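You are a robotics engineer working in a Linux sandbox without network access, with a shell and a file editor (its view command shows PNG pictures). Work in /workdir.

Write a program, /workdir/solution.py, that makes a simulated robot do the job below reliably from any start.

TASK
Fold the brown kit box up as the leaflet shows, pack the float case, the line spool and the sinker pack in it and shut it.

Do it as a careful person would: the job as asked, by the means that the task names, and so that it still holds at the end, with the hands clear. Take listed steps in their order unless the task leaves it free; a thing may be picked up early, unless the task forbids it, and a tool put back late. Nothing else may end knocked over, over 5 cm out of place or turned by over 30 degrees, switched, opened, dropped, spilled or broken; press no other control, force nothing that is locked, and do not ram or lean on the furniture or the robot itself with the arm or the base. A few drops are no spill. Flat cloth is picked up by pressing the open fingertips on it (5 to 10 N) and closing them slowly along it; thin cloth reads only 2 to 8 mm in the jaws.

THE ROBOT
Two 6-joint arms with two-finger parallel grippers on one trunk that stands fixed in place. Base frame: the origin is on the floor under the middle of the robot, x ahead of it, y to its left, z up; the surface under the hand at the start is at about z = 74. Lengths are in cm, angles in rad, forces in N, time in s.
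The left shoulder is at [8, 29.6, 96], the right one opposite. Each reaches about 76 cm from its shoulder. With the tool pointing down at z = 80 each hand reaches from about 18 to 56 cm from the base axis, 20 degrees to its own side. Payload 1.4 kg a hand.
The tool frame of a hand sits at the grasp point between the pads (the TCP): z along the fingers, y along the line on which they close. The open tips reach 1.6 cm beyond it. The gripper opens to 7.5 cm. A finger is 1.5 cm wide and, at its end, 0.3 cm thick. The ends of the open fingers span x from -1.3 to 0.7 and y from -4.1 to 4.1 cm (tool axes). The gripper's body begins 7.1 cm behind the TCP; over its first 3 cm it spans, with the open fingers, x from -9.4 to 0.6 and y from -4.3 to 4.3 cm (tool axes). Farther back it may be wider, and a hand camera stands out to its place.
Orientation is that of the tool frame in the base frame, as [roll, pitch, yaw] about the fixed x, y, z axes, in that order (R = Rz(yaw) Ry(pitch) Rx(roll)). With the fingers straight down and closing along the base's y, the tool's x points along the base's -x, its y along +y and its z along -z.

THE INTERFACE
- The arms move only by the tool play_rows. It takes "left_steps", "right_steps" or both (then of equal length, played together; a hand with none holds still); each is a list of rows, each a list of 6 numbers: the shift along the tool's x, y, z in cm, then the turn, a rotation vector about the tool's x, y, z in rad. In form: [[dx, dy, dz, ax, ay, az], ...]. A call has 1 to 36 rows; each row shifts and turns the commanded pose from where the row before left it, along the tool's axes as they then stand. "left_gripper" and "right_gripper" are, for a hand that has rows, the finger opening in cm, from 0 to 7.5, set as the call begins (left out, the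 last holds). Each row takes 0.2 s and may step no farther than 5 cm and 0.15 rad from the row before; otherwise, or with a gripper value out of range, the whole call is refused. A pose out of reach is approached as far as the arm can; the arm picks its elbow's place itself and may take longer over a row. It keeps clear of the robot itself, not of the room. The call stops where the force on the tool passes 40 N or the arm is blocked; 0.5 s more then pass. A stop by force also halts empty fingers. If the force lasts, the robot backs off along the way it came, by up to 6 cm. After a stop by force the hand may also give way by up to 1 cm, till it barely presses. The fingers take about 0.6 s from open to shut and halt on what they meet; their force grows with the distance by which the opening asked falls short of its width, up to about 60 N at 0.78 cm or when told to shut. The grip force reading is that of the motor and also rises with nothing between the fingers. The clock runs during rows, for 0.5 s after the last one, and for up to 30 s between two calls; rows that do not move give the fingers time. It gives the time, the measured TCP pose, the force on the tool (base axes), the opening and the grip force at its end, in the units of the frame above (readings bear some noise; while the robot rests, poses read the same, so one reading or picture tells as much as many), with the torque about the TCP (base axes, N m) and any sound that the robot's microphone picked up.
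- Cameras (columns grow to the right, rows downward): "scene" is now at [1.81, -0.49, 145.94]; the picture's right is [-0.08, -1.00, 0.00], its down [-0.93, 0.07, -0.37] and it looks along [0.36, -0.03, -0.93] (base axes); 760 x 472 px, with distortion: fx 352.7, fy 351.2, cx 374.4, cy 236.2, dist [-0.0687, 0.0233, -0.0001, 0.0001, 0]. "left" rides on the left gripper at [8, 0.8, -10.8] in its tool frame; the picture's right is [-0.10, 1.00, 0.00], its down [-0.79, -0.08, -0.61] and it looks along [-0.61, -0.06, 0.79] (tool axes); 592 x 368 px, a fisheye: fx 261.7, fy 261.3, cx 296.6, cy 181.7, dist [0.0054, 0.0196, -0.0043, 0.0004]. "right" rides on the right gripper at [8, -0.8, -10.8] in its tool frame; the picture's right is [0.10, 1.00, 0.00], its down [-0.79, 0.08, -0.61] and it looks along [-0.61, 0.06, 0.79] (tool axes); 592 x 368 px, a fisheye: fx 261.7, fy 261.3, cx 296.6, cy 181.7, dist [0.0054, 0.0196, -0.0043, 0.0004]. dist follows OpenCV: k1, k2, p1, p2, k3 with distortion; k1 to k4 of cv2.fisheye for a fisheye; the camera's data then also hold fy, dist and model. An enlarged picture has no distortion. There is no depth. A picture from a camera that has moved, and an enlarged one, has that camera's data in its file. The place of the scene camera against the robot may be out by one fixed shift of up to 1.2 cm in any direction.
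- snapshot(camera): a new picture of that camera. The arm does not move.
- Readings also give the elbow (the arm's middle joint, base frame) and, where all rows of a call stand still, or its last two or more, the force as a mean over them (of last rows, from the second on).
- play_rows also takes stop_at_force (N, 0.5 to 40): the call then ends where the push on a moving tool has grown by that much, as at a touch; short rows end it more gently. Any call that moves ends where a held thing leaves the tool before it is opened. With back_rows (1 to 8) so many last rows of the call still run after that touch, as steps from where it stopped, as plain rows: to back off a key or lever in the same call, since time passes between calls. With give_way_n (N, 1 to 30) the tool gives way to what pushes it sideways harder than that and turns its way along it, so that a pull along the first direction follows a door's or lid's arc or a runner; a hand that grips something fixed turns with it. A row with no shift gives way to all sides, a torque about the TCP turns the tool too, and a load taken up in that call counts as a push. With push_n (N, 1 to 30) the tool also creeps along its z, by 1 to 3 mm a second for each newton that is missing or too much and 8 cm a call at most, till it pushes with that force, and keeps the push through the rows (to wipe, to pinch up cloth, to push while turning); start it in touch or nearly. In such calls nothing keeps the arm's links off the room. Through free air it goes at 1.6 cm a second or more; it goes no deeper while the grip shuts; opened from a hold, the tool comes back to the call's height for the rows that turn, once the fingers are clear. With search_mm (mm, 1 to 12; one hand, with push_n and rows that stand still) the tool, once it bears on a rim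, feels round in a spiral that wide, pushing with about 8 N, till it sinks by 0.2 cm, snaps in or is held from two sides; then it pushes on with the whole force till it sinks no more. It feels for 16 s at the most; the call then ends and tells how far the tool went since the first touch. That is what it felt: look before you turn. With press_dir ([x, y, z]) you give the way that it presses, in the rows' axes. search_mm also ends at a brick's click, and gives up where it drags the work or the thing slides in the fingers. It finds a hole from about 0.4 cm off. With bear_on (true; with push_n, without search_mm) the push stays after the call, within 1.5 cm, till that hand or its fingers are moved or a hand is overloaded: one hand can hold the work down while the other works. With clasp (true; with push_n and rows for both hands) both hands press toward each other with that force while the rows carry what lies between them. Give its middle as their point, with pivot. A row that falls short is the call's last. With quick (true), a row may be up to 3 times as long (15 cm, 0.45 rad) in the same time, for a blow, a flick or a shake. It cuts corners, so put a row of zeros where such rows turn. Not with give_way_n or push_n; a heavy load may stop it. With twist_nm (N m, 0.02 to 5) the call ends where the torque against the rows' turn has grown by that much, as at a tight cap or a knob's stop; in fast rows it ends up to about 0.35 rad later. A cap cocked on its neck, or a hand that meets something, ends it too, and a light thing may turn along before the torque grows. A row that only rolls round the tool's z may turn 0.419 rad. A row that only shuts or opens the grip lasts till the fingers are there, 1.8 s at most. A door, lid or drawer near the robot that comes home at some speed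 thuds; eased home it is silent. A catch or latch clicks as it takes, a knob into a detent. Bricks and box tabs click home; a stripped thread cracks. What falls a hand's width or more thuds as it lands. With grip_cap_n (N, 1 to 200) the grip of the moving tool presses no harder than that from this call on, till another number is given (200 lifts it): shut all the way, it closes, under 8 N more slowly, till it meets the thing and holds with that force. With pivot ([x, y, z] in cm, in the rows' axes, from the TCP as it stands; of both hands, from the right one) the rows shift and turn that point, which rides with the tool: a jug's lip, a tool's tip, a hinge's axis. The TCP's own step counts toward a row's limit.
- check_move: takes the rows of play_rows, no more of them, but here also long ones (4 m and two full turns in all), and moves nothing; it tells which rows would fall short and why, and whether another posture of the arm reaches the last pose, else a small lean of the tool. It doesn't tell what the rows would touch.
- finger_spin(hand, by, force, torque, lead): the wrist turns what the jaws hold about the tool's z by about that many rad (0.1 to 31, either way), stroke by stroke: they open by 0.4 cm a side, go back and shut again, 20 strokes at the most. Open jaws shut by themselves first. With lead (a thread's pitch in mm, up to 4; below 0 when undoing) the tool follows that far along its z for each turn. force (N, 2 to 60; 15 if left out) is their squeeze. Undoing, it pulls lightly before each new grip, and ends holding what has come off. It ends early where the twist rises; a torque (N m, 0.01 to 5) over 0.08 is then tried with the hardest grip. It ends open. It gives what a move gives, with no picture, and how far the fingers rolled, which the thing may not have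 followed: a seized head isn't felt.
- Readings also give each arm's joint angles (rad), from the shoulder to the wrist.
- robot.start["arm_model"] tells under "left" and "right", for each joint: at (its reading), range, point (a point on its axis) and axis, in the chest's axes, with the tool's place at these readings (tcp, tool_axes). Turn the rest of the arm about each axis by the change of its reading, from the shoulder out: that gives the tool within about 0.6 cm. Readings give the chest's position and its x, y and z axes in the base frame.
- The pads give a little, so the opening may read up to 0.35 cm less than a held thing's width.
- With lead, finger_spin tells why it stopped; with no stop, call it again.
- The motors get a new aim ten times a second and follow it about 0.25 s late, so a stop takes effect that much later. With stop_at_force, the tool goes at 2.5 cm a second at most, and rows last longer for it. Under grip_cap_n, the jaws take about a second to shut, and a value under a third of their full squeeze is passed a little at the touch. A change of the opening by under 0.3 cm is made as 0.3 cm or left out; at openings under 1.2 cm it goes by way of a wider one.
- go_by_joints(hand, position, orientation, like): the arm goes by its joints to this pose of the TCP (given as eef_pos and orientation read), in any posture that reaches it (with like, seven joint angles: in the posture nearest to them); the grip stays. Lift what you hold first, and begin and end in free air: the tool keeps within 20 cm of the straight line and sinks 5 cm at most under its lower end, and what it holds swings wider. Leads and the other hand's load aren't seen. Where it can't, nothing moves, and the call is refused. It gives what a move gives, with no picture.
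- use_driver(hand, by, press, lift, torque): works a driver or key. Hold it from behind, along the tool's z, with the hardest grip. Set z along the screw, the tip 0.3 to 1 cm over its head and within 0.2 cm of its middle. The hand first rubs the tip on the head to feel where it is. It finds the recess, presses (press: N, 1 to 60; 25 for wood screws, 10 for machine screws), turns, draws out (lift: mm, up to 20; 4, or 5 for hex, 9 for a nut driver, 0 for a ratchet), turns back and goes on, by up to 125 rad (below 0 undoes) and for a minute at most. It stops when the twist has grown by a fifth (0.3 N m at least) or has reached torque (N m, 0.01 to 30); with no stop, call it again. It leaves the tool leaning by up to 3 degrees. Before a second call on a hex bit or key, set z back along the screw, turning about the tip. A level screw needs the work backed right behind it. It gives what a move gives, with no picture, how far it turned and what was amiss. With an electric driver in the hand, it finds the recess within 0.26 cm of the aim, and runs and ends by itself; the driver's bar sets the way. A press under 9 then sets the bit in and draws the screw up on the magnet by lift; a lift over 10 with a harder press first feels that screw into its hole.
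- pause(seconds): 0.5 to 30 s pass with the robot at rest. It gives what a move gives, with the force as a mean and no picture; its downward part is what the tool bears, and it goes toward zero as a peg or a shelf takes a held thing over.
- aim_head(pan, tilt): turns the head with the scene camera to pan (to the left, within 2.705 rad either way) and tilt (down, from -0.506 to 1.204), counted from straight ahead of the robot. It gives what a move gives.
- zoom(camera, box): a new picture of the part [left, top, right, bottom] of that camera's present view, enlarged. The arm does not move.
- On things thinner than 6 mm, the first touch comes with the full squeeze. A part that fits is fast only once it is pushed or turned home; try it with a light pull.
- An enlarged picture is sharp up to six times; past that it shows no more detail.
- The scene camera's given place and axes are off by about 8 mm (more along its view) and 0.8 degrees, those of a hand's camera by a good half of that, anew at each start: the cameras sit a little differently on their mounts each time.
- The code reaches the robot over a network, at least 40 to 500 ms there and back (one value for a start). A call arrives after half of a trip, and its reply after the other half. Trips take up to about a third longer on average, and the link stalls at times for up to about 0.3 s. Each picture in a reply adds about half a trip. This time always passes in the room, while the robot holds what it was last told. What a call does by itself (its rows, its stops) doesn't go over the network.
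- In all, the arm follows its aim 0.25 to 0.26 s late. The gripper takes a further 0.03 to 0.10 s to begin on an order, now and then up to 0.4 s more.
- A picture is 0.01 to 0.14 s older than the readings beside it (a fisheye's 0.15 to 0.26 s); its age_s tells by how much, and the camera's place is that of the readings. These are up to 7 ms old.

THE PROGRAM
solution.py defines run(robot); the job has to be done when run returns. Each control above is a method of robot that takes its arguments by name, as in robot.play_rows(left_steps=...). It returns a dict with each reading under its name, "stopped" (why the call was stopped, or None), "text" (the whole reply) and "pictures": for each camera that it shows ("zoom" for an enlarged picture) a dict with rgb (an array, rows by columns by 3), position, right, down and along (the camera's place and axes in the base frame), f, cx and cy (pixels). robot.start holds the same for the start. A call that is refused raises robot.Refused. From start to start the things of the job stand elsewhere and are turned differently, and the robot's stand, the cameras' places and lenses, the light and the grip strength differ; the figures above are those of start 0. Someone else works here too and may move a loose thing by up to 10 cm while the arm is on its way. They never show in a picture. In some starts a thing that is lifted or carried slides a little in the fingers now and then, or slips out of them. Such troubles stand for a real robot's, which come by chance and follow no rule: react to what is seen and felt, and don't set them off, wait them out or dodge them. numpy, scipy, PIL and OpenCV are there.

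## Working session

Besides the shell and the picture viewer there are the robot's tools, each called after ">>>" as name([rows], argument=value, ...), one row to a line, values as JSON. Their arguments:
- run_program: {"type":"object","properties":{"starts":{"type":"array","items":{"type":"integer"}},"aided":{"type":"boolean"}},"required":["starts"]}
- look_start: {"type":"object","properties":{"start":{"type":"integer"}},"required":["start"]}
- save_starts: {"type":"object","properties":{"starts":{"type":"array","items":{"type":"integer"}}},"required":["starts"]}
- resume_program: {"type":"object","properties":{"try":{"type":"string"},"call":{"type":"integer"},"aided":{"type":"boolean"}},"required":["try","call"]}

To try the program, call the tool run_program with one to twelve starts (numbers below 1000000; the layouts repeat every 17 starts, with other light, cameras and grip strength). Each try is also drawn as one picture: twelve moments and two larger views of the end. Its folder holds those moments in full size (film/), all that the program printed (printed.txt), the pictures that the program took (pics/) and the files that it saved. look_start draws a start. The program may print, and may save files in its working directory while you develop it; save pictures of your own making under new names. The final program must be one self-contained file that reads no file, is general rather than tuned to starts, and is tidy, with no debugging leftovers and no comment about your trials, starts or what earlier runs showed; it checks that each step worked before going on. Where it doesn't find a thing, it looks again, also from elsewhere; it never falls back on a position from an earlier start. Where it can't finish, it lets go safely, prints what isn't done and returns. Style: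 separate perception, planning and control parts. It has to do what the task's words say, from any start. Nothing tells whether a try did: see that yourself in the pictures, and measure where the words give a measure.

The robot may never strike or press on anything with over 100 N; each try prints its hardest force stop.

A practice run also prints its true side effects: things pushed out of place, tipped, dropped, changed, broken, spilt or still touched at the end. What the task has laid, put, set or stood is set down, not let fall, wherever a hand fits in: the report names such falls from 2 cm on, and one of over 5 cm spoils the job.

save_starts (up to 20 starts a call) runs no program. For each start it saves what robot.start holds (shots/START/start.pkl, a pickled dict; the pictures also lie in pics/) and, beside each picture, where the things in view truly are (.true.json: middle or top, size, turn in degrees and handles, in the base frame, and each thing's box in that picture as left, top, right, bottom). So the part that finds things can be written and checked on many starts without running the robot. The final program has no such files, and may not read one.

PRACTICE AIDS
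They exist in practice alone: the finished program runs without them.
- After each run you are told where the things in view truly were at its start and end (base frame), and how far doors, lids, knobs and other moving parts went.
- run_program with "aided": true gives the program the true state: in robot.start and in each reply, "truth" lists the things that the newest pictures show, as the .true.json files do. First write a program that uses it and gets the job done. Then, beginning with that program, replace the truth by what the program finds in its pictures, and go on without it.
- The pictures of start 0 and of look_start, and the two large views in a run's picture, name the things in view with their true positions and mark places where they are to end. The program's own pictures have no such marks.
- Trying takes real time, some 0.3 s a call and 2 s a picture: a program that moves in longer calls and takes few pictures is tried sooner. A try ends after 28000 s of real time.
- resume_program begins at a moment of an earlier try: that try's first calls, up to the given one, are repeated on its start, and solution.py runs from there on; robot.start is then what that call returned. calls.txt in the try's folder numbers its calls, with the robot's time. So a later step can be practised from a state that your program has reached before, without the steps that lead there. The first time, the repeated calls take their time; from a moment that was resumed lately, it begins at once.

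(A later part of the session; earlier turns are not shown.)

```bash
cd /workdir; cat src/e_plan.py
```

```text
# ======================================================================================
# Planning: reach and clearance
# ======================================================================================

PLATE_X, PLATE_Z = 16.8, 87.5      # front edge and middle height of the plate that carries the arms
TABLE_DEPTH = 43.0                 # free depth of the table, up to the leaflet
FINGER = np.array([(0, 0.2, 1.2), (0.2, 0.4, -0.6), (-2.3, 0.2, -0.6), (0.2, 0.8, -2.4), (-2, 0.7, -2.4), (-4.1, 0.2, -2.4),
                   (0.2, 1.4, -4.8), (-3, 1.4, -4.8), (-6.5, 0.2, -4.8)])
HAND = np.array([(x, y, z, 1.0) for x in (-8.4, -5.7, -3.1, -0.4) for y in (-3.3, 0, 3.3) for z in (-8.1, -10.5)]
                + [(8, 0, -10.8, 2.0), (5.5, 0, -12.5, 1.3), (2.5, 0, -12.5, 1.3), (-4.4, 0, -13, 3.5), (-4.4, 0, -16.6, 4.3)])
PARKED = {hand: (vec(24, 42 * s, 100), frame(-UP, vec(-1, 0, 0))) for hand, s in zip(HANDS, (1, -1))}
IMPOSSIBLE = 9.0
OVERFOLD = 144
CARRIED = {"back": 0, "lid": 20, "flap": 32}       # the lid's posture while the flap serves as a handle
LOWERED = {"back": 0, "lid": 4, "flap": 44}
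FRONT_HELD = {"front": 8, "top": 14, "inner": 14}  # the front's postures while a hand pinches the inner wall
FRONT_UP = {"front": 91, "top": 8, "inner": 8}
FRONT_LET_GO = {"front": 55, "top": 7, "inner": 7}
PITCH = 10
SIDE = {1: "side+", -1: "side-"}


class Stance:
    """An arm with its tool at a pose, as a set of balls; the fingers come first."""

    def __init__(self, kinematics, pose, opening, touching=()):
        self.kinematics, self.pose, self.opening, self.touching = kinematics, pose, opening, touching
        self.joints, self.room = kinematics.solve(pose)

    def balls(self):
        shoulder, elbow, wrist = self.kinematics.chain(self.joints)[1][1:4]
        finger = FINGER + (0, self.opening / 2, 0)
        on_tool = np.vstack([finger, finger * (1, -1, 1), HAND[:, :3]])
        centres = np.vstack([self.pose[0] + on_tool @ self.pose[1].T,
                             np.linspace(wrist, elbow, 6), np.linspace(elbow, shoulder, 5)[1:4]])
        return centres, np.r_[[0.4] * 2 * len(FINGER), HAND[:, 3], 4.8, 3.8, 3.8, 4.0, 5.0, 5.8, 4.5, 4.2, 4.2]


class Room:
    """The table, what lies on it, and the arms above it."""

    def __init__(self, kinematics, edge, items):
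        self.kinematics, self.edge, self.items = kinematics, edge, items

    def stance(self, hand, pose, opening=0.3, *touching):
        return Stance(self.kinematics[hand], pose, opening, touching)

    def holding(self, grip, box):
        double = ("top", "inner", "front ear+", "front ear-") * (grip.panel == "front")
        return self.stance(grip.hand, grip.pose(box), 0.3, grip.panel, *double)

    def reaching(self, grip, box, steep, back=0.0):
        return self.stance(grip.hand, backed(grip.steep(box, steep), back), grip.opening(steep), grip.panel)

    def crowding(self, box):
        """How near the box comes to the items, the leaflet and the table's edge: 0 is clear, 1 is in touch."""
        gap = min(box.distance(item.outline()).min() for item in self.items.values())
        x, _, z = box.corners().T
        plate = np.maximum(x - PLATE_X, PLATE_Z - 2 - z).min()
        return max(0.0, 1 - min(gap, plate, self.edge + TABLE_DEPTH - x.max()) / 3, 1 - (box.origin[0] - self.edge - 3) / 5)

    def strain(self, box, stance, beside=None):
        """How tight a stance is: 0 is easy, 1 is at a limit or in touch with something."""
        worst = 1 - stance.room / 0.2
        if worst >= 1:
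            return worst
        centres, radii = stance.balls
        x, z = centres[:, 0], centres[:, 2]
        fingers, hand = 2 * len(FINGER), 2 * len(FINGER) + len(HAND)
        plate = np.hypot(np.maximum(x - PLATE_X, 0), np.maximum(abs(z - PLATE_Z) - 1.5, 0))
        gaps = np.minimum(plate, self.edge + TABLE_DEPTH + np.maximum(z - TABLE_Z, 0) / 5 - x)[:hand + 2]
        free = fingers if stance.touching else 0
        gaps[free:] = np.minimum(gaps, z[:hand + 2] - TABLE_Z)[free:]
        for item in self.items.values():
            if item.name not in stance.touching:
                gaps = np.minimum(gaps, item.distance(centres[:hand + 2]))
        gaps = np.minimum(gaps, np.r_[box.distance(centres[:fingers], stance.touching) + bool(free),
                                      box.distance(centres[fingers:hand + 2])])
        worst = max(worst, 1 - (gaps - radii[:hand + 2]).min() / 2)
        if beside is not None:
            others, other_radii = beside.balls
            apart = np.linalg.norm(centres[:, None] - others, axis=2) - radii[:, None] - other_radii
            worst = max(worst, 1 - (apart.min() - 1) / 4)
        return max(worst, 0.0)

    def worst(self, moments):
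        """The cost of the tightest of several (box, stance[, the other arm's stance]) moments."""
        worst = 0.0
        for moment in moments:
            worst = max(worst, self.strain(*moment))
            if worst > 0.85:
                return IMPOSSIBLE
        return worst + 2 * worst ** 3


def sweep(kinematics, a, b, step=3.5):
    """Poses from `a` (left out) to `b` along which the joints turn evenly."""
    qa, qb = kinematics.solve(a)[0], kinematics.solve(b)[0]
    n = max(1, int(np.ceil(max(abs(qb - qa).max() / 0.11, np.linalg.norm(b[0] - a[0]) / step))))
    return [kinematics.pose(qa + (qb - qa) * i / n) for i in range(1, n)] + [b]


def route(room, box, hand, a, b, opening, beside):
    """Poses that take a hand from `a` to `b` through free air."""
    kinematics, rng = room.kinematics[hand], np.random.default_rng(0)

    def strain(pose):
        stance = room.stance(hand, pose, opening)
        stance.room *= 2.5
        return room.strain(box, stance, beside)

    def exits(end):
        """Short straight moves away from an end of the route that are no tighter than the end."""
        limit, found = max(0.5, strain(end) + 0.1), [[]]
        for way in (UP, -end[1][:, 2]):
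            line = list(itertools.takewhile(lambda pose: strain(pose) < limit,
                                            (shifted(end, way * 3 * i) for i in range(1, 8))))
            found += [line[:n] for n in (1, 2, 4, 7) if n <= len(line)]
        return found

    def length(poses):
        joints = [kinematics.solve(pose)[0] for pose in poses]
        return sum(max(abs(s - q).max() / 0.11, np.linalg.norm(t[0] - p[0]) / 3.5)
                   for p, t, q, s in zip(poses, poses[1:], joints, joints[1:]))

    middle = (kinematics.solve(a)[0] + kinematics.solve(b)[0]) / 2
    detours = [kinematics.pose(np.clip(middle + rng.normal(0, 0.45, 6), *(kinematics.limits + (0.15, -0.15)).T))
               for _ in range(60)]
    detours = [[]] + [[pose] for pose in detours if strain(pose) < 0.2][:12]
    options = []
    for out, back, detour in itertools.product(exits(a), exits(b), detours):
        keys = [([a] + out)[-1], *detour, ([b] + back)[-1]]
        options.append((len(out) + len(back) + length(keys) + 8 * len(detour), out, keys, back))
    for limit in (0.45, 0.8):
        for _, out, keys, back in sorted(options, key=lambda option: option[0])[:150]:
            poses = [pose for p, q in zip(keys, keys[1:]) for pose in sweep(kinematics, p, q)]
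            if all(strain(poses[i]) < limit for i in rng.permutation(len(poses) - 1)):
                return out + poses + back[-2::-1] + [b] * bool(back)
    raise Trouble(f"no free way for the {hand} hand")


def cheapest(options, rate, what=None):
    """The (cost, option) of least total, from (cost, option) pairs and a rating that adds to the cost."""
    best = (IMPOSSIBLE, None)
    for cost, option in sorted(options, key=lambda pair: pair[0]):
        if cost >= best[0]:
            break
        best = min(best, (cost + rate(option), option), key=lambda pair: pair[0])
    if what and best[1] is None:
        raise Trouble(f"no way to {what}")
    return best


class Item:
    """A thing to pack, lying flat."""

    SIZES = {"float case": (12.5, 4.2, 1.8), "line spool": (5.4, 5.4, 1.7), "sinker pack": (5.8, 4.4, 1.8)}

    def __init__(self, name, x, y, yaw):
        self.name, self.size, self.yaw = name, vec(*self.SIZES[name]), yaw
        self.centre, self.R = vec(x, y, TABLE_Z + self.size[2] / 2), turn(UP, yaw)

    def outline(self):
        grid = np.array(list(itertools.product(np.linspace(-0.5, 0.5, 5), (-0.5, 0.5), (-0.5, 0.5))))
        return self.centre + (grid * self.size) @ self.R.T

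    def distance(self, points):
        return np.linalg.norm(np.maximum(abs((points - self.centre) @ self.R) - self.size / 2, 0), axis=1)


# ======================================================================================
# Planning: grips on the box
# ======================================================================================

class Grip:
    """Jaws on the two faces of a panel.  They come over the free edge at `edge` (flat blank's u, v),
    which faces `outward`, lean by `lean` along that edge, and reach `depth` into the panel."""

    EDGES = {"side": (13.77, 0), "wing": (12.55, 22.5), "flap": (0, 33.0), "inner": (0, -18.93), "front": (0, -13.25),
             "front ear": (13.6, -11.3), "back ear": (13.6, 11.3)}

    def __init__(self, hand, panel, along, lean, facing, depth=2.3):
        self.hand, self.panel, self.along, self.lean, self.facing, self.depth = hand, panel, along, lean, facing, depth
        side = {"+": 1, "-": -1}.get(panel[-1], 0)
        self.outward = vec(side, 0, 0) if side else PANELS[panel][2]
        sideways = cross(self.outward, UP)
        middle = CARD / 2 + 0.34 * (panel == "front")
        self.edge = vec(*self.EDGES[panel.rstrip("+-")], middle) * (side or 1, 1, 1) + along * sideways
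        self.R = frame(-self.outward * cosd(lean) - sideways * sind(lean), sideways * facing)

    def __repr__(self):
        return f"{self.hand} {self.panel} along {self.along} lean {self.lean} facing {self.facing}"

    def pose(self, box):
        shift, R = box.place(self.panel)
        return tool_at(shift + R @ (self.edge - self.depth * self.outward), R @ self.R)

    def settle(self, box, pose):
        """Note where on the panel the jaws have really closed."""
        shift, R = box.place(self.panel)
        tip, fingers = R.T @ (pose[0] + 1.6 * pose[1][:, 2] - shift), R.T @ pose[1][:, 2]
        self.edge = vec(*tip[:2], self.edge[2]) + self.depth * self.outward
        self.R = rot(UP * np.arctan2(cross(self.R[:, 2], fingers)[2], self.R[:, 2] @ fingers)) @ self.R

    @staticmethod
    def opening(steep):
        return 7.5 if steep > 10 else 4.0

    def steep(self, box, by):
        """The pose with the open jaws round the edge, the hand standing `by` degrees steeper than the panel."""
        if "ear" in self.panel:
            return self.pose(box.folded({self.panel: box.angles[self.panel] + by}))
        shift, R = box.place(self.panel)
        Q = R @ turn(cross(self.outward, UP), by)
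        return tool_at(shift + R @ self.edge + Q @ (UP * by / 35 - self.depth * self.outward), Q @ self.R)


def orientations(leans=(-40, -20, 0, 20, 40), rolls=range(0, 360, 45)):
    """(cost, rotation) pairs of a hand that points more or less down."""
    for ahead, left, roll in itertools.product(leans, leans, rolls):
        down = -vec(np.tan(np.radians(ahead)), np.tan(np.radians(left)), 1)
        yield np.hypot(ahead, left) / 80, frame(down, vec(cosd(roll), sind(roll), 0))


class Press:
    """Shut fingertips that pin the box to the table, at `v` on its middle line."""

    def __init__(self, hand, R, v):
        self.hand, self.R, self.v = hand, R, v
        self.on_tool = vec(0.05 - 0.5 * np.clip(R[2, 0] * 12, -1, 1), -0.3 * np.clip(R[2, 1] * 12, -1, 1), 1.6)

    def __repr__(self):
        return f"{self.hand} press {self.R[:, 2].round(2)} at {self.v}"

    @classmethod
    def options(cls, hand, v):
        return [(cost, cls(hand, R, v)) for cost, R in orientations()]

    def pose(self, box, height=CARD):
        return tool_at(box.point(0, self.v, height), self.R, self.on_tool)

    def stance(self, room, box, height=CARD):
        return room.stance(self.hand, self.pose(box, height), 0, "base", *(("front", "top", "inner") * (self.v < -8)))


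class Fork:
    """A hand on the box's middle line whose jaws close along v; it leans by `lean` toward +u."""

    def __init__(self, hand, lean, facing):
        self.hand, self.lean, self.facing = hand, lean, facing

    def __repr__(self):
        return f"{self.hand} fork lean {self.lean} facing {self.facing}"

    @classmethod
    def options(cls, hand):
        return [(abs(lean) / 50, cls(hand, lean, facing)) for lean in range(-30, 31, 10) for facing in (1, -1)]

    def on_tool(self, toward_lid):
        """The lower corner of a fingertip that stands so far from the middle of the jaws."""
        return vec(0.05 + 0.5 * np.clip(self.lean * self.facing / 4, -1, 1), -self.facing * toward_lid, 1.6)

    def pose(self, box, point, tilt, toward_lid):
        """The pose with that fingertip at `point`, the hand tilted toward the front by `tilt`."""
        across = box.way(1, 0, 0)
        R = turn(across, tilt) @ frame(box.way(-sind(self.lean), 0, -cosd(self.lean)), across * self.facing)
        return tool_at(point, R, self.on_tool(toward_lid))


class LidLift:
    """Raises the lid of the flat blank by friction, with the outer finger's pad against the flap's cut edge."""

    OPENING, TOP, LET_GO = 3.0, 44, 18

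    def __init__(self, fork):
        self.fork, self.on_tool = fork, fork.on_tool(self.OPENING / 2)

    @staticmethod
    def bent(box, angle):
        return box.folded({"back": 5 * sind(3 * angle), "lid": angle, "flap": 0.1 * angle})

    def pose(self, box, angle, beyond=0.0, height=0.0):
        point = self.bent(box, angle).on_panel("flap", 0, 33.0 + beyond, 0)
        return self.fork.pose(box, point + height * UP, 0.8 * angle - 7, self.OPENING / 2)

    def moments(self, room, box):
        for angle, height in ((self.TOP, 0), (0, 5), (0, 0), (self.TOP / 2, 0)):
            yield self.bent(box, angle), room.stance(self.fork.hand, self.pose(box, angle, height=height), self.OPENING, "flap"), None


class RollOver:
    """Rolls the inner wall over with one finger, while the other finger comes to back the front wall."""

    OPENING, CONTACT = 4.8, -17.1

    def __init__(self, fork):
        self.fork, self.on_tool = fork, fork.on_tool(self.OPENING / 2 + 0.2)

    @staticmethod
    def bent(box, share):
        """From the box as it stands (0), by the upright front wall (1), to the level inner wall (2)."""
        ends = {"front": (90, 90), "top": (15, 45), "inner": (15, 45)}
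        return box.folded({name: np.interp(share, (0, 1, 2), (box.angles[name], *ends[name])) for name in ends})

    def pose(self, box, share, off=0.0):
        point = self.bent(box, share).on_panel("inner", 0, self.CONTACT, -off)
        return self.fork.pose(box, point, np.interp(share, (1, 2), (42, 30)), self.OPENING / 2 + 0.2)

    def astride(self, box, tilt, height, opening):
        return self.fork.pose(box, box.point(0, -8.3, height), tilt, -opening / 2)

    def moments(self, room, box, beside=None):
        hand, walls = self.fork.hand, ("inner", "top", "front")
        yield self.bent(box, 2), room.stance(hand, self.astride(box, 0, 2.3, 3.5), 3.5, *walls), beside
        for share, off in ((0, 3), (1, 0), (2, 0)):
            yield self.bent(box, share), room.stance(hand, self.pose(box, share, off), self.OPENING, *walls), beside


# ======================================================================================
# Planning: the steps
# ======================================================================================

def places(room, box, near, shifts=(-9, -6, -3, 0, 3, 6, 9, 12, -12), turns=(0, -15, 15)):
    """(cost, box) pairs of free places on the table round the place `near`."""
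    for dx, dy, turned in itertools.product(shifts, shifts, turns):
        place = Box.on_table(near.origin[0] + dx, near.origin[1] + dy, near.yaw + turned, box.angles)
        crowding = room.crowding(place)
        if crowding < 0.8 or dx == dy == turned == 0:
            yield crowding + np.hypot(dx, dy) / 30 + abs(turned) / 100, place


def middle(room, box):
    """The place at which both hands reach the box best."""
    return Box.on_table(max(39, room.edge + 8), box.origin[1], 180 * round(box.yaw / 180))


def lid_hand(box):
    return "right" if box.way(0, 1, 0)[1] < 0 else "left"


def handle_options(hand):
    return [(abs(lean) / 50 + (45 - steep) / 60, (Grip(hand, "flap", 0, lean, facing), steep))
            for lean in (-30, -15, 0, 15, 30) for facing in (1, -1) for steep in (25, 35)]


def rate_taking(room, box, grip, steep):
    return room.worst((box, room.reaching(grip, box, steep, back)) for back in (4, 0))


def plan_press(room, box, hand, v, moments):
    """The cost of a hand's pinning the box down through the other hand's moments, and how it does so."""
    def rate(press):
        stance = press.stance(room, box)
        return room.worst([*((state, stance, beside) for state, beside, _ in moments), (box, press.stance(room, box, 7))])

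    cost, press = cheapest(Press.options(hand, v), rate)
    return (cost / 2 if press else IMPOSSIBLE), press


def plan_lid_lift(room, box):
    """Where to slide the blank first, how to hold its base there, and how to lift its lid."""
    hand, found = lid_hand(box), {}

    def rate_place(place):
        crowding = max(room.crowding(LidLift.bent(place, angle)) for angle in (20, 32, LidLift.TOP))
        cost, fork = cheapest(Fork.options(hand), lambda fork: room.worst(LidLift(fork).moments(room, place)))
        cost += cheapest(handle_options(hand), lambda option: rate_taking(room, place.folded({"lid": 17}), *option))[0]
        if cost >= IMPOSSIBLE or crowding > 0.85:
            return IMPOSSIBLE
        raised, beside, _ = next(LidLift(fork).moments(room, place))
        effort, press = cheapest(Press.options(other(hand), 0), lambda press: room.worst(
            [(raised, press.stance(room, place), beside), *((box, press.stance(room, box, height)) for height in (0, 5))]))
        found[place] = press, LidLift(fork)
        return cost + effort / 2

    options = [(cost + 0.4 * (np.linalg.norm(place.origin - box.origin) > 1), place)
               for cost, place in places(room, box, box, turns=(0,))]
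    place = cheapest(options, rate_place, "lift the lid")[1]
    return (place, *found[place])


def plan_side_wall(room, box, handle, side):
    """Where the handle hand shows a side wall to the other hand, and how the two then fold it.

    Returns the box's place, the grip, how steeply it is taken, and the box's roll at the begin and end."""
    panel, hand = SIDE[side], other(handle.hand)

    @functools.cache
    def rolled(place, degrees):
        state = place.rolled(side, degrees)
        holding = room.holding(handle, state)
        return state, holding, max(room.worst([(state, holding)]), IMPOSSIBLE * (room.crowding(state) > 1))

    @functools.cache
    def rate_pose(place, grip, roll, angle, steep, back):
        state, holding, strain = rolled(place, roll)
        state = state.folded({panel: angle})
        stance = room.reaching(grip, state, steep, back) if back or steep else room.holding(grip, state)
        return IMPOSSIBLE if strain >= IMPOSSIBLE else max(strain, room.worst([(state, stance, holding)]))

    def rate(option):
        place, grip, steep, up, down = option
        worst, begin = 0.0, box.angles[panel]
        for moment in ((down, OVERFOLD, 0, 0), (up, begin, steep, 4), (up, begin, steep, 0),
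                       ((up + down) / 2, 85, 0, 4), ((up + down) / 2, 85, 0, 0)):
            worst = max(worst, rate_pose(place, grip, *moment))
            if worst >= IMPOSSIBLE:
                break
        return worst

    grips = [Grip(hand, panel, -lean / 10, lean, facing) for lean in (-30, -15, 0, 15, 30) for facing in (1, -1)]
    options = [(cost + abs(grip.lean) / 100 + (up - down) / 120 + (steep - 35) / 50, (place, grip, steep, up, down))
               for cost, place in places(room, box, middle(room, box)) for grip in grips
               for up, steep in ((15, 35), (15, 45), (30, 45), (45, 45)) for down in (0, -20, -40)]
    return cheapest(options, rate, "fold the " + panel)[1]


def ear_options(hand, ear):
    """(cost, (grip, steep)) pairs.  Jaws whose slanted side faces the crease lean away from it, clear of the wall."""
    away = np.sign(PANELS[ear][2] @ cross(vec(PANELS[ear][1][0], 0, 0), UP))
    grips = [(lean / 100, Grip(hand, ear, 0.2 * away, lean * away, -away, 2.0)) for lean in (0, 15)]
    grips += [(abs(lean - 20) / 100, Grip(hand, ear, 0.5 * away, lean * away, away, 1.7)) for lean in (10, 20, 30)]
    return [(cost + steep / 100, (grip, steep)) for cost, grip in grips for steep in (0, 25)]


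def ear_moments(room, box, grip, steep, beside=None):
    for back in (0, 4):
        yield box, room.reaching(grip, box, steep, back), beside
    for angle in (OVERFOLD, 45, 90):
        state = box.folded({grip.panel: angle})
        yield state, room.holding(grip, state), beside


def plan_front_ear(room, box, handle, ear):
    """Where the handle hand holds the box, and how the other hand rolls an ear in."""
    found = {}

    def rate(place):
        holding = room.holding(handle, place)
        strain = room.worst([(place, holding)])
        if strain < IMPOSSIBLE:
            cost, found[place] = cheapest(ear_options(other(handle.hand), ear),
                                          lambda option: room.worst(ear_moments(room, place, *option, holding)))
            return strain + cost
        return IMPOSSIBLE

    place = cheapest(places(room, box, middle(room, box), (-6, -3, 0, 3, 6, 9), (0, -15, 15, -30, 30)), rate, "fold the " + ear)[1]
    return (place, *found[place])


def plan_back_ears(room, box, hand):
    """The cost, how the other hand pins the box down, and the (grip, steep) with which a hand rolls each back ear in."""
    total, ways, moments = 0.0, [], []
    for ear in ("back ear+", "back ear-"):
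        cost, way = cheapest(ear_options(hand, ear), lambda option: room.worst(ear_moments(room, box, *option)))
        if way is None:
            return IMPOSSIBLE, None, None
        total, ways, moments = total + cost, ways + [way], moments + list(ear_moments(room, box, *way))
    effort, press = plan_press(room, box, other(hand), -11.5, moments)
    return total + effort, press, ways


def plan_front(room, box, hand):
    """The cost, how the other hand pins the box down, and the grip and the fork with which a hand folds the front."""
    def lifting(grip):
        for posture in (FRONT_UP, FRONT_HELD, FRONT_LET_GO):
            yield box.folded(posture), room.holding(grip, box.folded(posture)), None
        for back in (4, 0):
            yield box.pitched(PITCH), room.reaching(grip, box.pitched(PITCH), 20, back), None

    grips = [(abs(lean) / 50, Grip(hand, "inner", 0, lean, facing)) for lean in (-30, -15, 0, 15, 30) for facing in (1, -1)]
    one, grip = cheapest(grips, lambda grip: room.worst(lifting(grip)))
    two, fork = cheapest(Fork.options(hand), lambda fork: room.worst(RollOver(fork).moments(room, box.folded(FRONT_LET_GO))))
    if grip is None or fork is None:
        return IMPOSSIBLE, None, None, None
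    moments = [next(RollOver(fork).moments(room, box.folded(FRONT_LET_GO))), next(lifting(grip))]
    effort, press = plan_press(room, box, other(hand), 3, moments)
    return one + two + effort, press, grip, fork


def plan_rest_place(room, box, handle):
    """Where the handle hand leaves the box for its back ears and its front wall."""
    def rate(place):
        cost = room.worst([(place, room.holding(handle, place))])
        if cost < IMPOSSIBLE:
            cost += plan_back_ears(room, place, handle.hand)[0]
        if cost < IMPOSSIBLE:
            cost += plan_front(room, place.folded({"back ear+": 85, "back ear-": 85}), other(handle.hand))[0]
        return cost

    return cheapest(places(room, box, middle(room, box), (-6, -3, 0, 3, 6), (0, -15, 15, -30, 30)), rate, "set the box down")[1]


def plan_views(room, box, hand, count=7):
    """Tool poses, as unlike one another as can be, from which a hand's camera sees the flat blank."""
    rng, stances = np.random.default_rng(0), []
    for _ in range(500):
        ahead, left, roll = rng.uniform((-1.0, -1.0, 0), (1.0, 1.0, 360))
        R = frame(-vec(ahead, left, 1), vec(cosd(roll), sind(roll), 0))
        along = R @ vec(-0.61, 0, 0.79)
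        eye = box.point(*rng.uniform((-8, -10), (8, 22)), 0) - along * rng.uniform(24, 30)
        stance = room.stance(hand, tool_at(eye, R, Calibration.CAMERA), 7.5)
        if along[2] < -0.55 and stance.pose[0][2] > TABLE_Z + 7 and room.strain(box, stance) < 0.1:
            stances.append(stance)
    chosen = stances[:1]
    while len(chosen) < min(count, len(stances)):
        chosen.append(max(stances, key=lambda s: min(np.linalg.norm(s.joints - t.joints) for t in chosen)))
    return [stance.pose for stance in sorted(chosen, key=lambda stance: stance.joints[5])]
```

```bash
cd /workdir; cat src/f_arm.py src/g_eyes.py src/h_job.py src/i_steps.py
```

```text
# ======================================================================================
# Control: the arms
# ======================================================================================

class Stopped(Trouble):
    """A move ended early or fell short."""


class Arms:
    """Turns true tool poses into rows, and readings into true tool poses."""

    LAG = np.radians([0.12, 0.38, 0.18, 0.26, 0.25, 0.2])      # by which friction holds each joint back

    def __init__(self, robot):
        self.robot, self.reply = robot, robot.start
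        self.kinematics = {hand: Kinematics(robot.start, hand) for hand in HANDS}
        self.calibration = {hand: Calibration(self.kinematics[hand]) for hand in HANDS}
        self.aim, self.sent, self.heading = {}, {}, {}
        for hand in HANDS:
            self.restart(hand)

    def restart(self, hand):
        self.aim[hand], self.sent[hand], self.heading[hand] = self.pose(hand), self.reading(hand), np.zeros(6)

    def recalibrate(self, calibration):
        self.calibration = calibration
        for hand, kinematics in self.kinematics.items():
            self.aim[hand], kinematics.limits = self.pose(hand), kinematics.ranges + calibration[hand].zeros[:, None]

    def reading(self, hand):
        return (np.array(self.reply[hand + "_eef_pos"], float),
                Rotation.from_euler("xyz", self.reply[hand + "_orientation"]).as_matrix())

    def joints(self, hand):
        return np.array(self.reply[hand + "_joint angles"])[Kinematics.JOINTS]

    def pose(self, hand):
        return self.kinematics[hand].offset(self.reading(hand), self.joints(hand), self.calibration[hand].zeros)

    def tip(self, hand, on_tool=(0.0, 0.0, 1.6)):
        p, R = self.pose(hand)
        return p + R @ on_tool

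    def force(self, hand):
        return np.array(self.reply[hand + "_ft_force"], float)

    def opening(self, hand):
        return self.reply[hand + "_gripper_width"]

    def squeeze(self, hand):
        return self.reply[hand + "_finger_force"]

    def rows(self, hand, poses):
        kinematics, rows = self.kinematics[hand], []
        last = kinematics.solve(self.aim[hand])[0]
        for pose in poses:
            q = kinematics.solve(pose)[0]
            self.heading[hand] = np.clip(self.heading[hand] + (q - last) / 0.004, -1, 1)
            p, R = self.sent[hand]
            goal = kinematics.offset(pose, q, self.LAG * self.heading[hand] - self.calibration[hand].zeros)
            shift, spin = R.T @ (goal[0] - p), rotvec(R.T @ goal[1])
            shift, spin = (v * min(1.0, most / (np.linalg.norm(v) + 1e-9)) for v, most in ((shift, 4.95), (spin, 0.149)))
            rows.append([*map(float, shift), *map(float, spin)])
            self.aim[hand], self.sent[hand], last = pose, (p + R @ shift, R @ rot(spin)), q
        return rows

    def play(self, paths, grips=None, **options):
        """Take each hand through its poses, the hands in step; raises Stopped where an arm did not follow."""
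        last, dense = {hand: self.aim[hand] for hand in paths}, {hand: [] for hand in paths}
        for poses in zip(*paths.values()):
            n = max(len(straight(last[hand], pose, 4.5, 0.125)) for hand, pose in zip(paths, poses))
            for hand, pose in zip(paths, poses):
                dense[hand] += straight(last[hand], pose, 4.5, 0.125, n)
                last[hand] = pose
        options.update({hand + "_gripper": float(np.clip(width, 0, 7.5)) for hand, width in (grips or {}).items()})
        for i in range(0, len(dense[hand]), 36):
            steps = {hand + "_steps": self.rows(hand, poses[i:i + 36]) for hand, poses in dense.items()}
            self.reply = self.robot.play_rows(**steps, **options)
            short = [hand for hand in paths for key in self.reply if key.startswith(hand + " hand out of reach")]
            if self.reply["stopped"] or short:
                for hand in paths if self.reply["stopped"] else short:
                    self.restart(hand)
                raise Stopped(self.reply["stopped"] or f"{short[0]} hand out of reach")

    def follow(self, hand, poses, grip=None, **options):
        self.play({hand: poses}, None if grip is None else {hand: grip}, **options)

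    def go(self, hand, pose, rows=1, step=3.0, **options):
        self.follow(hand, straight(self.aim[hand], pose, step, rows=rows), **options)

    def hold_still(self, hand, rows=2, **options):
        self.follow(hand, [self.aim[hand]] * rows, **options)

    def pushing(self, hand, pose, force, on_tool=(0.0, 0.0, 1.6)):
        return self.kinematics[hand].pushing(pose, force, pose[0] + pose[1] @ on_tool)


# ======================================================================================
# Perception: taking pictures
# ======================================================================================

class Eyes:
    """Takes pictures whose cameras are corrected by the calibration."""

    def __init__(self, arms):
        self.arms, self.scene_error = arms, (np.zeros(3), np.eye(3))

    def picture(self, camera, part=None):
        arms = self.arms
        reply = arms.robot.zoom(camera=camera, box=part) if part else arms.robot.snapshot(camera=camera)
        picture = reply["pictures"]["zoom" if part else camera]
        shift, D = (self.scene_error if camera == "scene"
                    else arms.calibration[camera].view(arms.reading(camera), arms.joints(camera)))
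        return {**picture, "position": shift + D @ picture["position"],
                **{axis: D @ picture[axis] for axis in ("right", "down", "along")}}


# ======================================================================================
# Control: handling the box
# ======================================================================================

class Handling:
    """The box as it is believed to stand, the hands' grips on it, and the moves that all steps share."""

    def __init__(self, robot):
        self.arms = Arms(robot)
        self.eyes = Eyes(self.arms)
        self.room = self.box = None
        self.grips = {}

    def beside(self, hand):
        """The stance of the other arm."""
        return self.room.stance(other(hand), self.arms.pose(other(hand)), self.arms.opening(other(hand)))

    def travel(self, hand, pose, opening):
        wide = max(opening, self.arms.opening(hand))
        path = route(self.room, self.box, hand, self.arms.aim[hand], pose, wide, self.beside(hand))
        self.arms.follow(hand, path + [pose], opening, grip_cap_n=200)

    def park(self, hand):
        if np.linalg.norm(self.arms.aim[hand][0] - PARKED[hand][0]) > 3:
            self.travel(hand, PARKED[hand], self.arms.opening(hand))

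    def carry(self, *states, step=2.5, angle=0.09):
        """Take the box through the given states, with all hands that grip it."""
        boxes = []
        for goal in states:
            last = (boxes or [self.box])[-1]
            between = [last.toward(goal, share) for share in (0, 0.5, 1)]
            n = max(sum(len(straight(grip.pose(a), grip.pose(b), step, angle)) for a, b in zip(between, between[1:]))
                    for grip in self.grips.values())
            boxes += [last.toward(goal, i / n) for i in range(1, n + 1)]
        paths = {}
        for hand, grip in self.grips.items():
            (p, R), (q, Q) = self.arms.aim[hand], grip.pose(self.box)
            fading = np.linspace(1, 0, len(boxes) + 1)[1:]
            paths[hand] = [(t + (p - q) * share, rot(rotvec(R @ Q.T) * share) @ T)
                           for (t, T), share in zip(map(grip.pose, boxes), fading)]
        self.arms.play(paths)
        self.box = boxes[-1]

    def take(self, grip, steep):
        """Pinch a panel, coming `steep` degrees steeper than it stands; the panel turns up into the jaws."""
        arms, hand = self.arms, grip.hand
        self.travel(hand, backed(grip.steep(self.box, steep), 4), grip.opening(steep))
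        self.look(hand)
        arms.follow(hand, [backed(grip.steep(self.box, steep), back) for back in (4, 2.6, 1.3, 0, 0)])
        self.box = self.box.folded({grip.panel: self.box.angles[grip.panel] + steep})
        arms.go(hand, grip.pose(self.box), rows=4, grip=0, grip_cap_n=200)
        arms.hold_still(hand, 1, grip=0)
        if not 0.1 < arms.opening(hand) < 1.2:
            raise Trouble(f"the {hand} hand has missed the {grip.panel}")
        self.grips[hand] = grip

    def release(self, hand, opening=4.0, back=4.5):
        self.arms.hold_still(hand, 1, grip=opening)
        self.grips.pop(hand, None)
        self.arms.go(hand, backed(self.arms.aim[hand], back), step=2)


# ======================================================================================
# Control: the steps of the job
# ======================================================================================

class Job(Handling):

    def calibrate(self):
        """Look at the flat blank from many sides, to learn the arms' errors."""
        arms, sightings = self.arms, []
        for hand in HANDS:
            for pose in plan_views(self.room, self.box, hand):
                self.travel(hand, pose, 7.5)
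                seen, points = fit_box(self.eyes.picture(hand), self.box)
                if points > 60:
                    sightings.append((hand, arms.reading(hand), arms.joints(hand), seen))
            self.park(hand)
        calibration, self.box, misfits = calibrate(arms.kinematics, sightings, self.box)
        arms.recalibrate(calibration)
        print('cal', misfits.round(1), self.box.origin - truth.box.origin, self.box.yaw - truth.box.yaw)
        print('CAL', [calibration[hand].errors.round(4).tolist() for hand in HANDS])

    def hold_down(self, press, place=None):
        """Pin the box to the table, after sliding it to `place`."""
        arms, hand, high = self.arms, press.hand, 3 if self.box.angles["side+"] < 20 else 6

        def pressing(box, force):
            return arms.pushing(hand, press.pose(box), force, press.on_tool)

        self.travel(hand, press.pose(self.box, high), 0)
        self.look(hand)
        arms.follow(hand, [press.pose(self.box, height) for height in (high, 3, 1.8, 0.9, 0.5)])
        if place and np.linalg.norm(place.origin - self.box.origin) > 1.5:
            arms.go(hand, pressing(self.box, -10 * UP), rows=3)
            arms.go(hand, pressing(place, 4 * unit(place.origin - self.box.origin) - 10 * UP), step=1.0)
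            self.box = place
        arms.go(hand, pressing(self.box, -22 * UP), rows=4)

    def let_up(self, press):
        self.arms.follow(press.hand, [press.pose(self.box, height) for height in (0.5, 2, 5)])

    def raise_lid(self):
        """Hold the base down and lift the lid by the flap's cut edge, till it stays clear of the table."""
        place, press, lift = plan_lid_lift(self.room, self.box)
        print(bs(place), lift.fork)
        self.hold_down(press, place)
        arms, hand = self.arms, lift.fork.hand
        self.travel(hand, lift.pose(self.box, 0, 1, 4), lift.OPENING)
        self.look(hand)
        box = self.box

        def lifting(angle, along, across, beyond=0.0):
            force = lift.bent(box, angle).place("lid")[1] @ vec(0, -along, across)
            return arms.pushing(hand, lift.pose(box, angle, beyond), force, lift.on_tool)

        arms.follow(hand, [lift.pose(box, 0, 1, height) for height in (4, 2.5, 1.2, 0.5)] + [lifting(0, 0, -3, 1)] * 2)
        arms.go(hand, lifting(0, 9, -3), rows=6)
        arms.go(hand, lifting(0, 8, 0), rows=2)
        arms.follow(hand, [lifting(angle, 7, min(1.5, angle / 7)) for angle in (0.5, 1, 2, 3, *np.linspace(5, lift.TOP, 20))])
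        arms.follow(hand, [lifting(angle, 3.5, 0) for angle in np.linspace(lift.TOP, lift.LET_GO + 2, 8)]
                    + [lift.pose(box, lift.LET_GO, 1.5), lift.pose(box, lift.LET_GO, 1.5, 4)])
        self.box = lift.bent(box, lift.LET_GO)
        self.let_up(press)

    def roll_over(self, way):
        arms, hand = self.arms, way.fork.hand
        self.travel(hand, way.pose(self.box, 0, 3), way.OPENING)
        self.look(hand)
        box = self.box

        def pushing(share):
            normal = way.bent(box, share).place("inner")[1][:, 2]
            force = np.interp(share, (0, 0.3, 0.9, 1.2, 2), (0, 2, 4, 8, 11))
            return arms.pushing(hand, way.pose(box, share), force * normal, way.on_tool)

        arms.follow(hand, [way.pose(box, 0, off) for off in (3, 2, 1)])
        for part in np.array_split(np.linspace(0, 2, 24), 6):
            arms.follow(hand, [pushing(share) for share in part])
        self.look(hand)
        for tilt, height, opening in ((30, 3.6, 4.2), (20, 3.0, 3.8), (10, 2.6, 3.4), (0, 2.3, 3.0)):
            arms.go(hand, arms.pushing(hand, way.astride(box, tilt, height, opening), box.way(0, 2, -7)), rows=3, grip=opening)
        self.look(hand)
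        for opening in (2.0, 1.3, 0):
            arms.go(hand, way.astride(box, 0, 2.3, max(opening, 1)), rows=3, grip=opening)
        arms.hold_still(hand, 2)
        arms.hold_still(hand, 2, grip=3.5)
        arms.go(hand, way.astride(box, 0, 9, 1))

    def set_down(self, handle):
        place = plan_rest_place(self.room, self.box.folded(LOWERED), handle)
        print(bs(place))
        self.carry(place, place.folded({"lid": 8, "flap": 32}))
        self.release(handle.hand)
        self.look()

    def fold_back_ears(self):
        _, press, ways = plan_back_ears(self.room, self.box, lid_hand(self.box))
        print(press, ways)
        self.hold_down(press)
        for way in ways:
            if self.grips:
                self.release(other(press.hand))
            self.fold_ear(*way)
        self.let_up(press)

    def fold_front(self):
        hand = lid_hand(self.box)
        _, press, grip, fork = plan_front(self.room, self.box, other(hand))
        print(press, grip, fork)
        flat = self.box
        self.travel(grip.hand, backed(grip.steep(flat.pitched(PITCH), 20), 6), grip.opening(20))
        self.carry(flat.pitched(PITCH))
        self.take(grip, 20)
        self.carry(flat.folded(FRONT_HELD))
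        self.release(hand)
        self.hold_down(press)
        self.crease(grip, self.box.folded(FRONT_LET_GO), self.box.folded(FRONT_UP))
        self.release(grip.hand)
        self.look()
        self.roll_over(RollOver(fork))
        self.let_up(press)

    def take_handle(self):
        grip, steep = cheapest(handle_options(lid_hand(self.box)),
                               lambda option: rate_taking(self.room, self.box, *option), "take the flap")[1]
        print(grip, steep)
        self.take(grip, steep)
        return grip

    def fold_side_wall(self, handle, side):
        panel = SIDE[side]
        place, grip, steep, up, down = plan_side_wall(self.room, self.box.folded(CARRIED), handle, side)
        print(bs(place), grip, up, steep, down)
        self.carry(place, place.rolled(side, up))
        self.take(grip, steep)
        upright = place.rolled(side, (up + down) / 2).folded({panel: 85})
        self.crease(grip, upright, place.rolled(side, down).folded({panel: OVERFOLD}))
        self.release(grip.hand)
        self.carry(place.folded({panel: 85}))

    def crease(self, grip, rest, over):
        """Fold the pinched panel by way of `rest` to `over`, let the crease set, come back and let go."""
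        self.carry(rest, over)
        self.arms.robot.pause(seconds=7)
        self.carry(rest)

    def fold_front_ear(self, handle, ear):
        place, grip, steep = plan_front_ear(self.room, self.box.folded(LOWERED), handle, ear)
        print(bs(place), grip, steep)
        self.carry(place)
        self.fold_ear(grip, steep)
        self.release(grip.hand)

    def fold_ear(self, grip, steep):
        self.take(grip, steep)
        box = self.box.folded({PANELS[grip.panel][0]: 88})
        self.crease(grip, box.folded({grip.panel: 85}), box.folded({grip.panel: OVERFOLD}))
```

```bash
cd /workdir; cat dev/dbg.py; cat dev/x8.py; cat dev/x6.py; cat dev/off.py
```

```text
# ---- development only
import builtins, pickle
np.set_printoptions(precision=2, suppress=True, linewidth=200)
_log=open('log.txt','w')
def print(*a,**k):
    builtins.print(*a,file=_log,**k); _log.flush()
def fmt(v,n=1): return '['+' '.join(f'{x:.{n}f}' for x in v)+']'
TRUE={'right side':'side+','left side':'side-','right front ear':'front ear+','left front ear':'front ear-','right back ear':'back ear+','left back ear':'back ear-',
 'front wall':'front','wall top':'top','inner wall':'inner','back wall':'back','lid':'lid','lid flap':'flap','right lid wing':'wing+','left lid wing':'wing-'}
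ABBR={'side+':'s+','side-':'s-','front ear+':'fe+','front ear-':'fe-','back ear+':'be+','back ear-':'be-','front':'F','top':'T','inner':'I','back':'B','lid':'L','flap':'fl','wing+':'w+','wing-':'w-'}
class Truth:
    def __init__(s): s.box=Box.on_table(0,0,0); s.tilt=0; s.items={}; s.shown={}
    def take(s,r):
        for t in r.get('truth',[]):
            n=t['name'].replace('brown kit box ','')
            if n in TRUE: s.box.angles[TRUE[n]]=t['now']
            elif n=='brown kit box': s.box=Box.on_table(*t['centre'][:2],t['yaw'],s.box.angles); s.tilt=t['tilt']; s.z=t['centre'][2]
            else: s.items[n]=t
        P=[];Q=[]; flat=Box((0,0,0),np.eye(3),s.box.angles)
        for t in r.get('truth',[]):
            n=t['name'].replace('brown kit box ','')
            if n in TRUE and PANELS[TRUE[n]][0] in ('base','side+','side-'):
                P.append(flat.on_panel(TRUE[n],*PANELS[TRUE[n]][1])); Q.append(t['pivot'])
            elif n=='brown kit box': P.append(vec(0,0,.15)); Q.append(t['centre'])
        if len(P)>3:
            P=np.array(P);Q=np.array(Q,float); R=Rotation.align_vectors(Q-Q.mean(0),P-P.mean(0))[0].as_matrix()
            o=Q.mean(0)-R@P.mean(0)
            s.box=Box(o,R,s.box.angles) if s.tilt>0.7 or o[2]>74.15 else Box.on_table(*o[:2],Box(o,R).yaw,s.box.angles)
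        else: s.box=Box(s.box.origin,s.box.R,s.box.angles)
    def text(s,full=False):
        o=' '.join(f'{ABBR[k]}={v:.0f}' for k,v in s.box.angles.items() if (full and abs(v)>0.5) or abs(v-s.shown.get(k,0))>0.9)
        s.shown.update({k:v for k,v in s.box.angles.items() if abs(v-s.shown.get(k,0))>0.9})
        b=f' B{fmt(s.box.origin[:2])}{s.box.yaw%360:.0f}'+(f'/{s.tilt:.0f}' if s.tilt else '')
        if b!=s.shown.get('b') or full: o+=b
        s.shown['b']=b; return o
truth=Truth()
class Spy:
    """wraps the robot: logs each call"""
    def __init__(s,robot):
        s.r=robot; s.start=dict(robot.start); s.Refused=robot.Refused; s.n=0; s.quiet=False; truth.take(s.start)
        if 'arm_model' not in s.start: s.start.update({k:START0[k] for k in ('arm_model','chest axes','chest position')})
    def __getattr__(s,name):
        def call(**k):
            if name!='play_rows': save_state(s.J)
            r=getattr(s.r,name)(**k); s.n+=1; truth.take(r)
            if name=='play_rows' and not s.quiet:
                o=f"#{s.n} {r['clock']:.0f}s"
                for h in HANDS:
                    if h+'_steps' in k:
                        s.A.reply=r; p,R=s.A.pose(h); b=truth.box
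                        o+=f" {h[0]}{fmt(b.local(p+1.6*R[:,2]))} F{fmt(-b.R.T@r[h+'_ft_force'],0)} w{r[h+'_gripper_width']:.1f}/{r[h+'_finger_force']:.0f}"
                ex=[l[:90] for l in r['text'].split('\n') if 'out of reach' not in l and not l.startswith(('stopped','left_','right_','chest','head','clock','left joints','right joints','stops so','truth'))]
                print(o,truth.text(),*ex)
            bad=[l for l in r['text'].split('\n') if 'out of reach' in l or l.startswith('stopped')]
            if bad: print('   !!',s.n,*[l[:400] for l in bad],*[fmt(r[h+'_joint angles'],2) for h in HANDS if h+'_steps' in k])
            return r
        return call
def bs(b): return f'({b.origin[0]:.0f},{b.origin[1]:.0f},{b.yaw%360:.0f})'
def peek(J,part=None):
    c=J.eyes.picture('scene'); u,v=project(c,J.box.point(0,5,3) if part is None else part)
    J.eyes.picture('scene',[int(u-130),int(v-80),int(u+130),int(v+80)])
def aided_look(J,hand='scene',*a,**k):
    c=J.eyes.picture(hand); t=truth.box
    pickle.dump((hand,c,(J.box.origin,J.box.R,J.box.angles),(t.origin,t.R,dict(t.angles)),J.arms.robot.n),open(f'look{J.arms.robot.n:03d}.pkl','wb'))
    J.box=Box(t.origin,t.R,t.angles)
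SAVED={}
def plain(o):
    if isinstance(o,Box): return ('Box',o.origin,o.R,dict(o.angles))
    if isinstance(o,(Grip,Item)): return (type(o).__name__,dict(o.__dict__))
    if isinstance(o,dict): return {k:plain(v) for k,v in o.items()}
    return o
def unplain(o):
    if isinstance(o,dict): return {k:unplain(v) for k,v in o.items()}
    if isinstance(o,tuple) and isinstance(o[0],str):
        if o[0]=='Box': return Box(*o[1:])
        g=object.__new__(globals()[o[0]]); g.__dict__.update(o[1]); return g
    return o
def save_state(J):
    A=J.arms
    SAVED[A.robot.n]=pickle.dumps(plain(dict(aim=A.aim,sent=A.sent,heading=A.heading,box=J.box,grips=J.grips,angles=truth.box.angles,
        cal={h:A.calibration[h].errors for h in HANDS},items=J.room.items if J.room else None,edge=J.room.edge if J.room else None,
        scene=J.eyes.scene_error,extra=getattr(J,'memory',None))))
_play=Arms.play
def play(A,*a,**k):
    save_state(A.robot.J); return _play(A,*a,**k)
Arms.play=play
def prepare(robot,n=None):
    global JOB
    J=JOB=Job(Spy(robot)); A=J.arms; A.robot.A=A; A.robot.J=J; Job.look=aided_look
    if STATE:
        S=unplain(pickle.loads(STATE[1])); A.robot.n=STATE[0]
        A.recalibrate({h:Calibration(A.kinematics[h],S['cal'][h]) for h in HANDS})
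        A.aim,A.sent,A.heading,J.box,J.grips=S['aim'],S['sent'],S['heading'],S['box'],S['grips']
        J.room=Room(A.kinematics,S['edge'],S['items']); J.eyes.scene_error=S['scene']
        if S['extra'] is not None: J.memory=S['extra']
        truth.box.angles.update(S['angles']); truth.take(robot.start)
        return J
    if n is None:
        n=int(np.argmin([np.linalg.norm(truth.box.origin[:2]-np.array(c)) for c in CENTRES]))
    J.room=Room(A.kinematics,EDGE[n],{k:Item(k,*v) for k,v in zip(Item.SIZES,ITEMS[n])})
    for k,t in truth.items.items():
        if k in Item.SIZES and t['centre'][2]<75: J.room.items[k]=Item(k,*t['centre'][:2],t['yaw'])
    J.box=Box(truth.box.origin,truth.box.R,truth.box.angles); J.n=n
    if n in CALS: A.recalibrate({h:Calibration(A.kinematics[h],np.array(x)) for h,x in zip(HANDS,CALS[n])})
    return J
_calibrate=calibrate
def calibrate(kin,sightings,box): return _calibrate(kin,sightings,box,(0.01,0.01,1e-4))
def run(robot):
    try: job(robot)
    except Exception:
        import traceback; print(*[l.strip()[:110] for l in traceback.format_exc().split('\n')[-40:] if l.startswith('  File') or not l.startswith(' ')][-7:],sep='\n')
    save_state(JOB); print('END',JOB.arms.robot.n,truth.text(True)); pickle.dump(SAVED,open('states.pkl','wb'))
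def job(robot):
    J=prepare(robot,3); A=J.arms; hand='left'; way=RollOver(Fork('left',20,1)); box=J.box
    A.hold_still(hand,1,grip=0,grip_cap_n=10)
    here=A.pose(hand)
    for f in (10,20,27,32):
        A.go(hand,A.pushing(hand,shifted(here,-f/50*UP),-f*UP),rows=2)
    here=A.pose(hand)
    A.go(hand,here,rows=3)
    A.hold_still(hand,1,grip=2.4)
    A.hold_still(hand,1,grip=0,grip_cap_n=6)
    A.hold_still(hand,1,grip=2.4,grip_cap_n=200)
    v=box.local(A.tip(hand))[1]; print('v',v)
    top=lambda h: way.fork.pose(box,box.point(0,v+0.3,h),0,0)
    A.go(hand,shifted(here,5.5*UP))
    A.go(hand,top(6.5),rows=3,grip=0)
    A.go(hand,top(5.4),rows=3)
    for f in (10,20,28):
        A.go(hand,A.pushing(hand,top(5.4),-f*UP,way.fork.on_tool(0)),rows=3)
    print([k for k in A.reply if 'left' not in k and 'right' not in k])
    A.go(hand,top(5.4),rows=3)
    A.go(hand,top(9),rows=3)
    J.eyes.picture('right',[330,80,560,260])
def job(robot):
    J=prepare(robot); A=J.arms
    A.robot.quiet=True
    for h in HANDS: J.park(h)
    if J.n not in CALS: J.calibrate()
    A.robot.quiet=False
    J.raise_lid(); J.look()
    g=J.take_handle()
    for side in (1,-1): J.fold_side_wall(g,side)
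# offline import of the library
import glob,pickle,sys,json,time
src=''.join(open(f).read() for f in sorted(glob.glob('/workdir/src/[a-z]_*.py')))
exec(src)
np.set_printoptions(precision=2, suppress=True, linewidth=200)
def start(n): return pickle.load(open(f'/workdir/shots/{n}/start.pkl','rb'))
class Fake:
    def __init__(s,n): s.start=start(n)
def things(n): return {t['name']:t for f in glob.glob(f'/workdir/shots/{n}/pics/*.true.json') for t in json.load(open(f))['things']}
EDGE=[18,30,19,25,36,25,30,25,31,17,31,18,19,28,18,25,24]
def setup(n):
    T=things(n); b=T['brown kit box']; A=Arms(Fake(n))
    room=Room(A.kinematics,EDGE[n],{k:Item(k,*T[k]['centre'][:2],T[k]['yaw']) for k in Item.SIZES})
    return A,room,Box.on_table(*b['centre'][:2],b['yaw'])
def bs(b): return f'({b.origin[0]:.0f},{b.origin[1]:.0f},{b.yaw%360:.0f})'
```

```bash
cd /workdir; ls runs | tail -5; ls runs/044_start3 runs/044_start3/pics runs/044_start3/film; cat runs/044_start3/log.txt | cut -c1-170; cat dev/t18.py; cat dev/data.py | cut -c1-300
```

```text
040_start3
041_start3
042_start3
043_start3
044_start3
runs/044_start3:
calls.txt
film
film.png
log.txt
pics
printed.txt
solution.py
states.pkl

runs/044_start3/film:
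00_356s.png
01_356s.png
02_356s.png
03_375s.png
04_375s.png
05_375s.png
06_375s.png
07_375s.png
08_375s.png
09_381s.png
10_381s.png
11_381s.png

runs/044_start3/pics:
230_zoom.json
230_zoom.png
#172 362s l[-0.0 -7.9 2.2] F[1 -1 0] w0.9/14 F=90 T=69 I=111 L=14 fl=15 s+=88 w+=1 fe+=90 be+=84 s-=89 fe-=90 be-=86 B[40.0 0.9]180
#173 363s l[0.1 -7.9 2.1] F[2 0 -9] w0.9/12 T=72 I=108
#174 365s l[0.3 -8.1 1.5] F[2 -1 -15] w1.0/12 T=81 I=100 heard: click, click
#175 366s l[1.2 -8.2 -0.3] F[4 -1 -16] w0.9/9 T=82 I=99
#176 367s l[1.3 -8.3 -0.3] F[4 -0 -22] w0.9/9 
#177 368s l[0.6 -7.9 0.2] F[3 -0 2] w0.9/9 
#178 369s l[1.0 -8.1 0.2] F[0 -1 0] w2.4/0 
#179 371s l[1.1 -7.9 0.2] F[2 1 1] w0.9/47 
#180 372s l[1.2 -8.2 0.2] F[-0 0 -2] w2.4/0 
v -8.221603724630905
#181 373s l[1.5 -8.5 5.4] F[-1 0 1] w2.4/0 
#182 374s l[-0.2 -8.0 6.8] F[-1 0 0] w0.0/43 
#183 375s l[-0.3 -8.0 5.7] F[0 -0 0] w0.0/43 
#184 376s l[0.2 -8.2 5.2] F[1 -1 -8] w0.0/44 
#185 378s l[0.3 -8.2 5.0] F[1 -1 -18] w0.0/43 
#186 379s l[0.7 -8.3 4.8] F[0 -1 -24] w0.0/43 I=97
['stopped', 'text', 'clock', 'chest position', 'chest axes', 'head pan, tilt', 'truth', 'pictures']
#187 380s l[-0.0 -8.0 5.5] F[-1 1 1] w0.0/43 
#188 381s l[-0.3 -8.0 9.3] F[-0 0 1] w0.0/43 
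END 189 F=90 T=82 I=97 L=14 fl=15 s+=89 w+=1 fe+=90 be+=84 s-=89 fe-=90 be-=86 B[40.0 0.9]180
exec(open('/workdir/dev/off.py').read())
A,room,box=setup(3)
DONE={'side+':89,'side-':89,'front ear+':90,'front ear-':90,'back ear+':85,'back ear-':85,'front':90,'top':82,'inner':97,'back':53,'lid':8,'flap':0}
box=Box.on_table(40,1,180).folded(DONE)
hand='right'
def why(st,s):
    c,r=s.balls; d=st.distance(c[:47],s.touching)-r[:47]; d[:18]+=1; i=d.argmin()
    return f'{d[i]:.1f}@{i} rm{s.room:.2f} r{np.degrees(s.joints[5]):.0f} y{np.degrees(s.joints[4]):.0f}'
for panel,sg in (('wing+',-1),('wing-',1)):
  for yaw in (180,):
    place=Box.on_table(40,1,yaw,box.angles)
    for lam in (45,60,75,90):
     for facing in (1,-1):
      g=Grip(hand,panel,sg*2.3,sg*lam,facing,1.7)
      print(g,*[why(st,room.holding(g,st)) for st in (place.folded({panel:a}) for a in (0,85,148))],sep=' | ')
EDGE=[18, 30, 19, 25, 36, 25, 30, 25, 31, 17, 31, 18, 19, 28, 18, 25, 24]
CENTRES=[[31.6, 10.2], [51.3, 1.3], [39.8, 14.8], [42.4, -0.3], [51.6, 6.1], [45.3, -7.2], [49.7, 7.3], [44.1, 4.5], [51.2, 12.1], [32.7, 14.6], [47.5, 0.7], [34.6, 5.1], [34.9, -3.6], [45.9, 1.1], [37.2, 13.1], [45.2, -8.1], [45.5, 18.1]]
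ITEMS=[[[36.0, 37.2, -15.0], [48.9, 38.9, -88.0], [33.6, -32.0, -76.0]], [[47.9, 36.2, -22.0], [61.2, 34.4, -76.0], [52.6, -32.9, -75.0]], [[35.1, 45.5, -11.0], [54.0, 44.6, -86.0], [39.2, -22.9, -73.0]], [[44.1, 27.2, 6.0], [57.7, 24.4, -103.0], [47.7, -41.4, -96.0]], [[54.2, 30.9, -3.0], [65.9, 33
CALS={}
CALS[3]=[[-0.0006, 0.0102, 0.001, -0.0047, 0.0137, -0.0355, -0.24, -0.2584, 0.424, -0.0019, -0.0067, 0.0012], [-0.0067, 0.0043, -0.0061, 0.0091, -0.0072, -0.0722, -0.085, 0.5135, 0.2292, 0.0012, -0.0091, -0.0017]]
```

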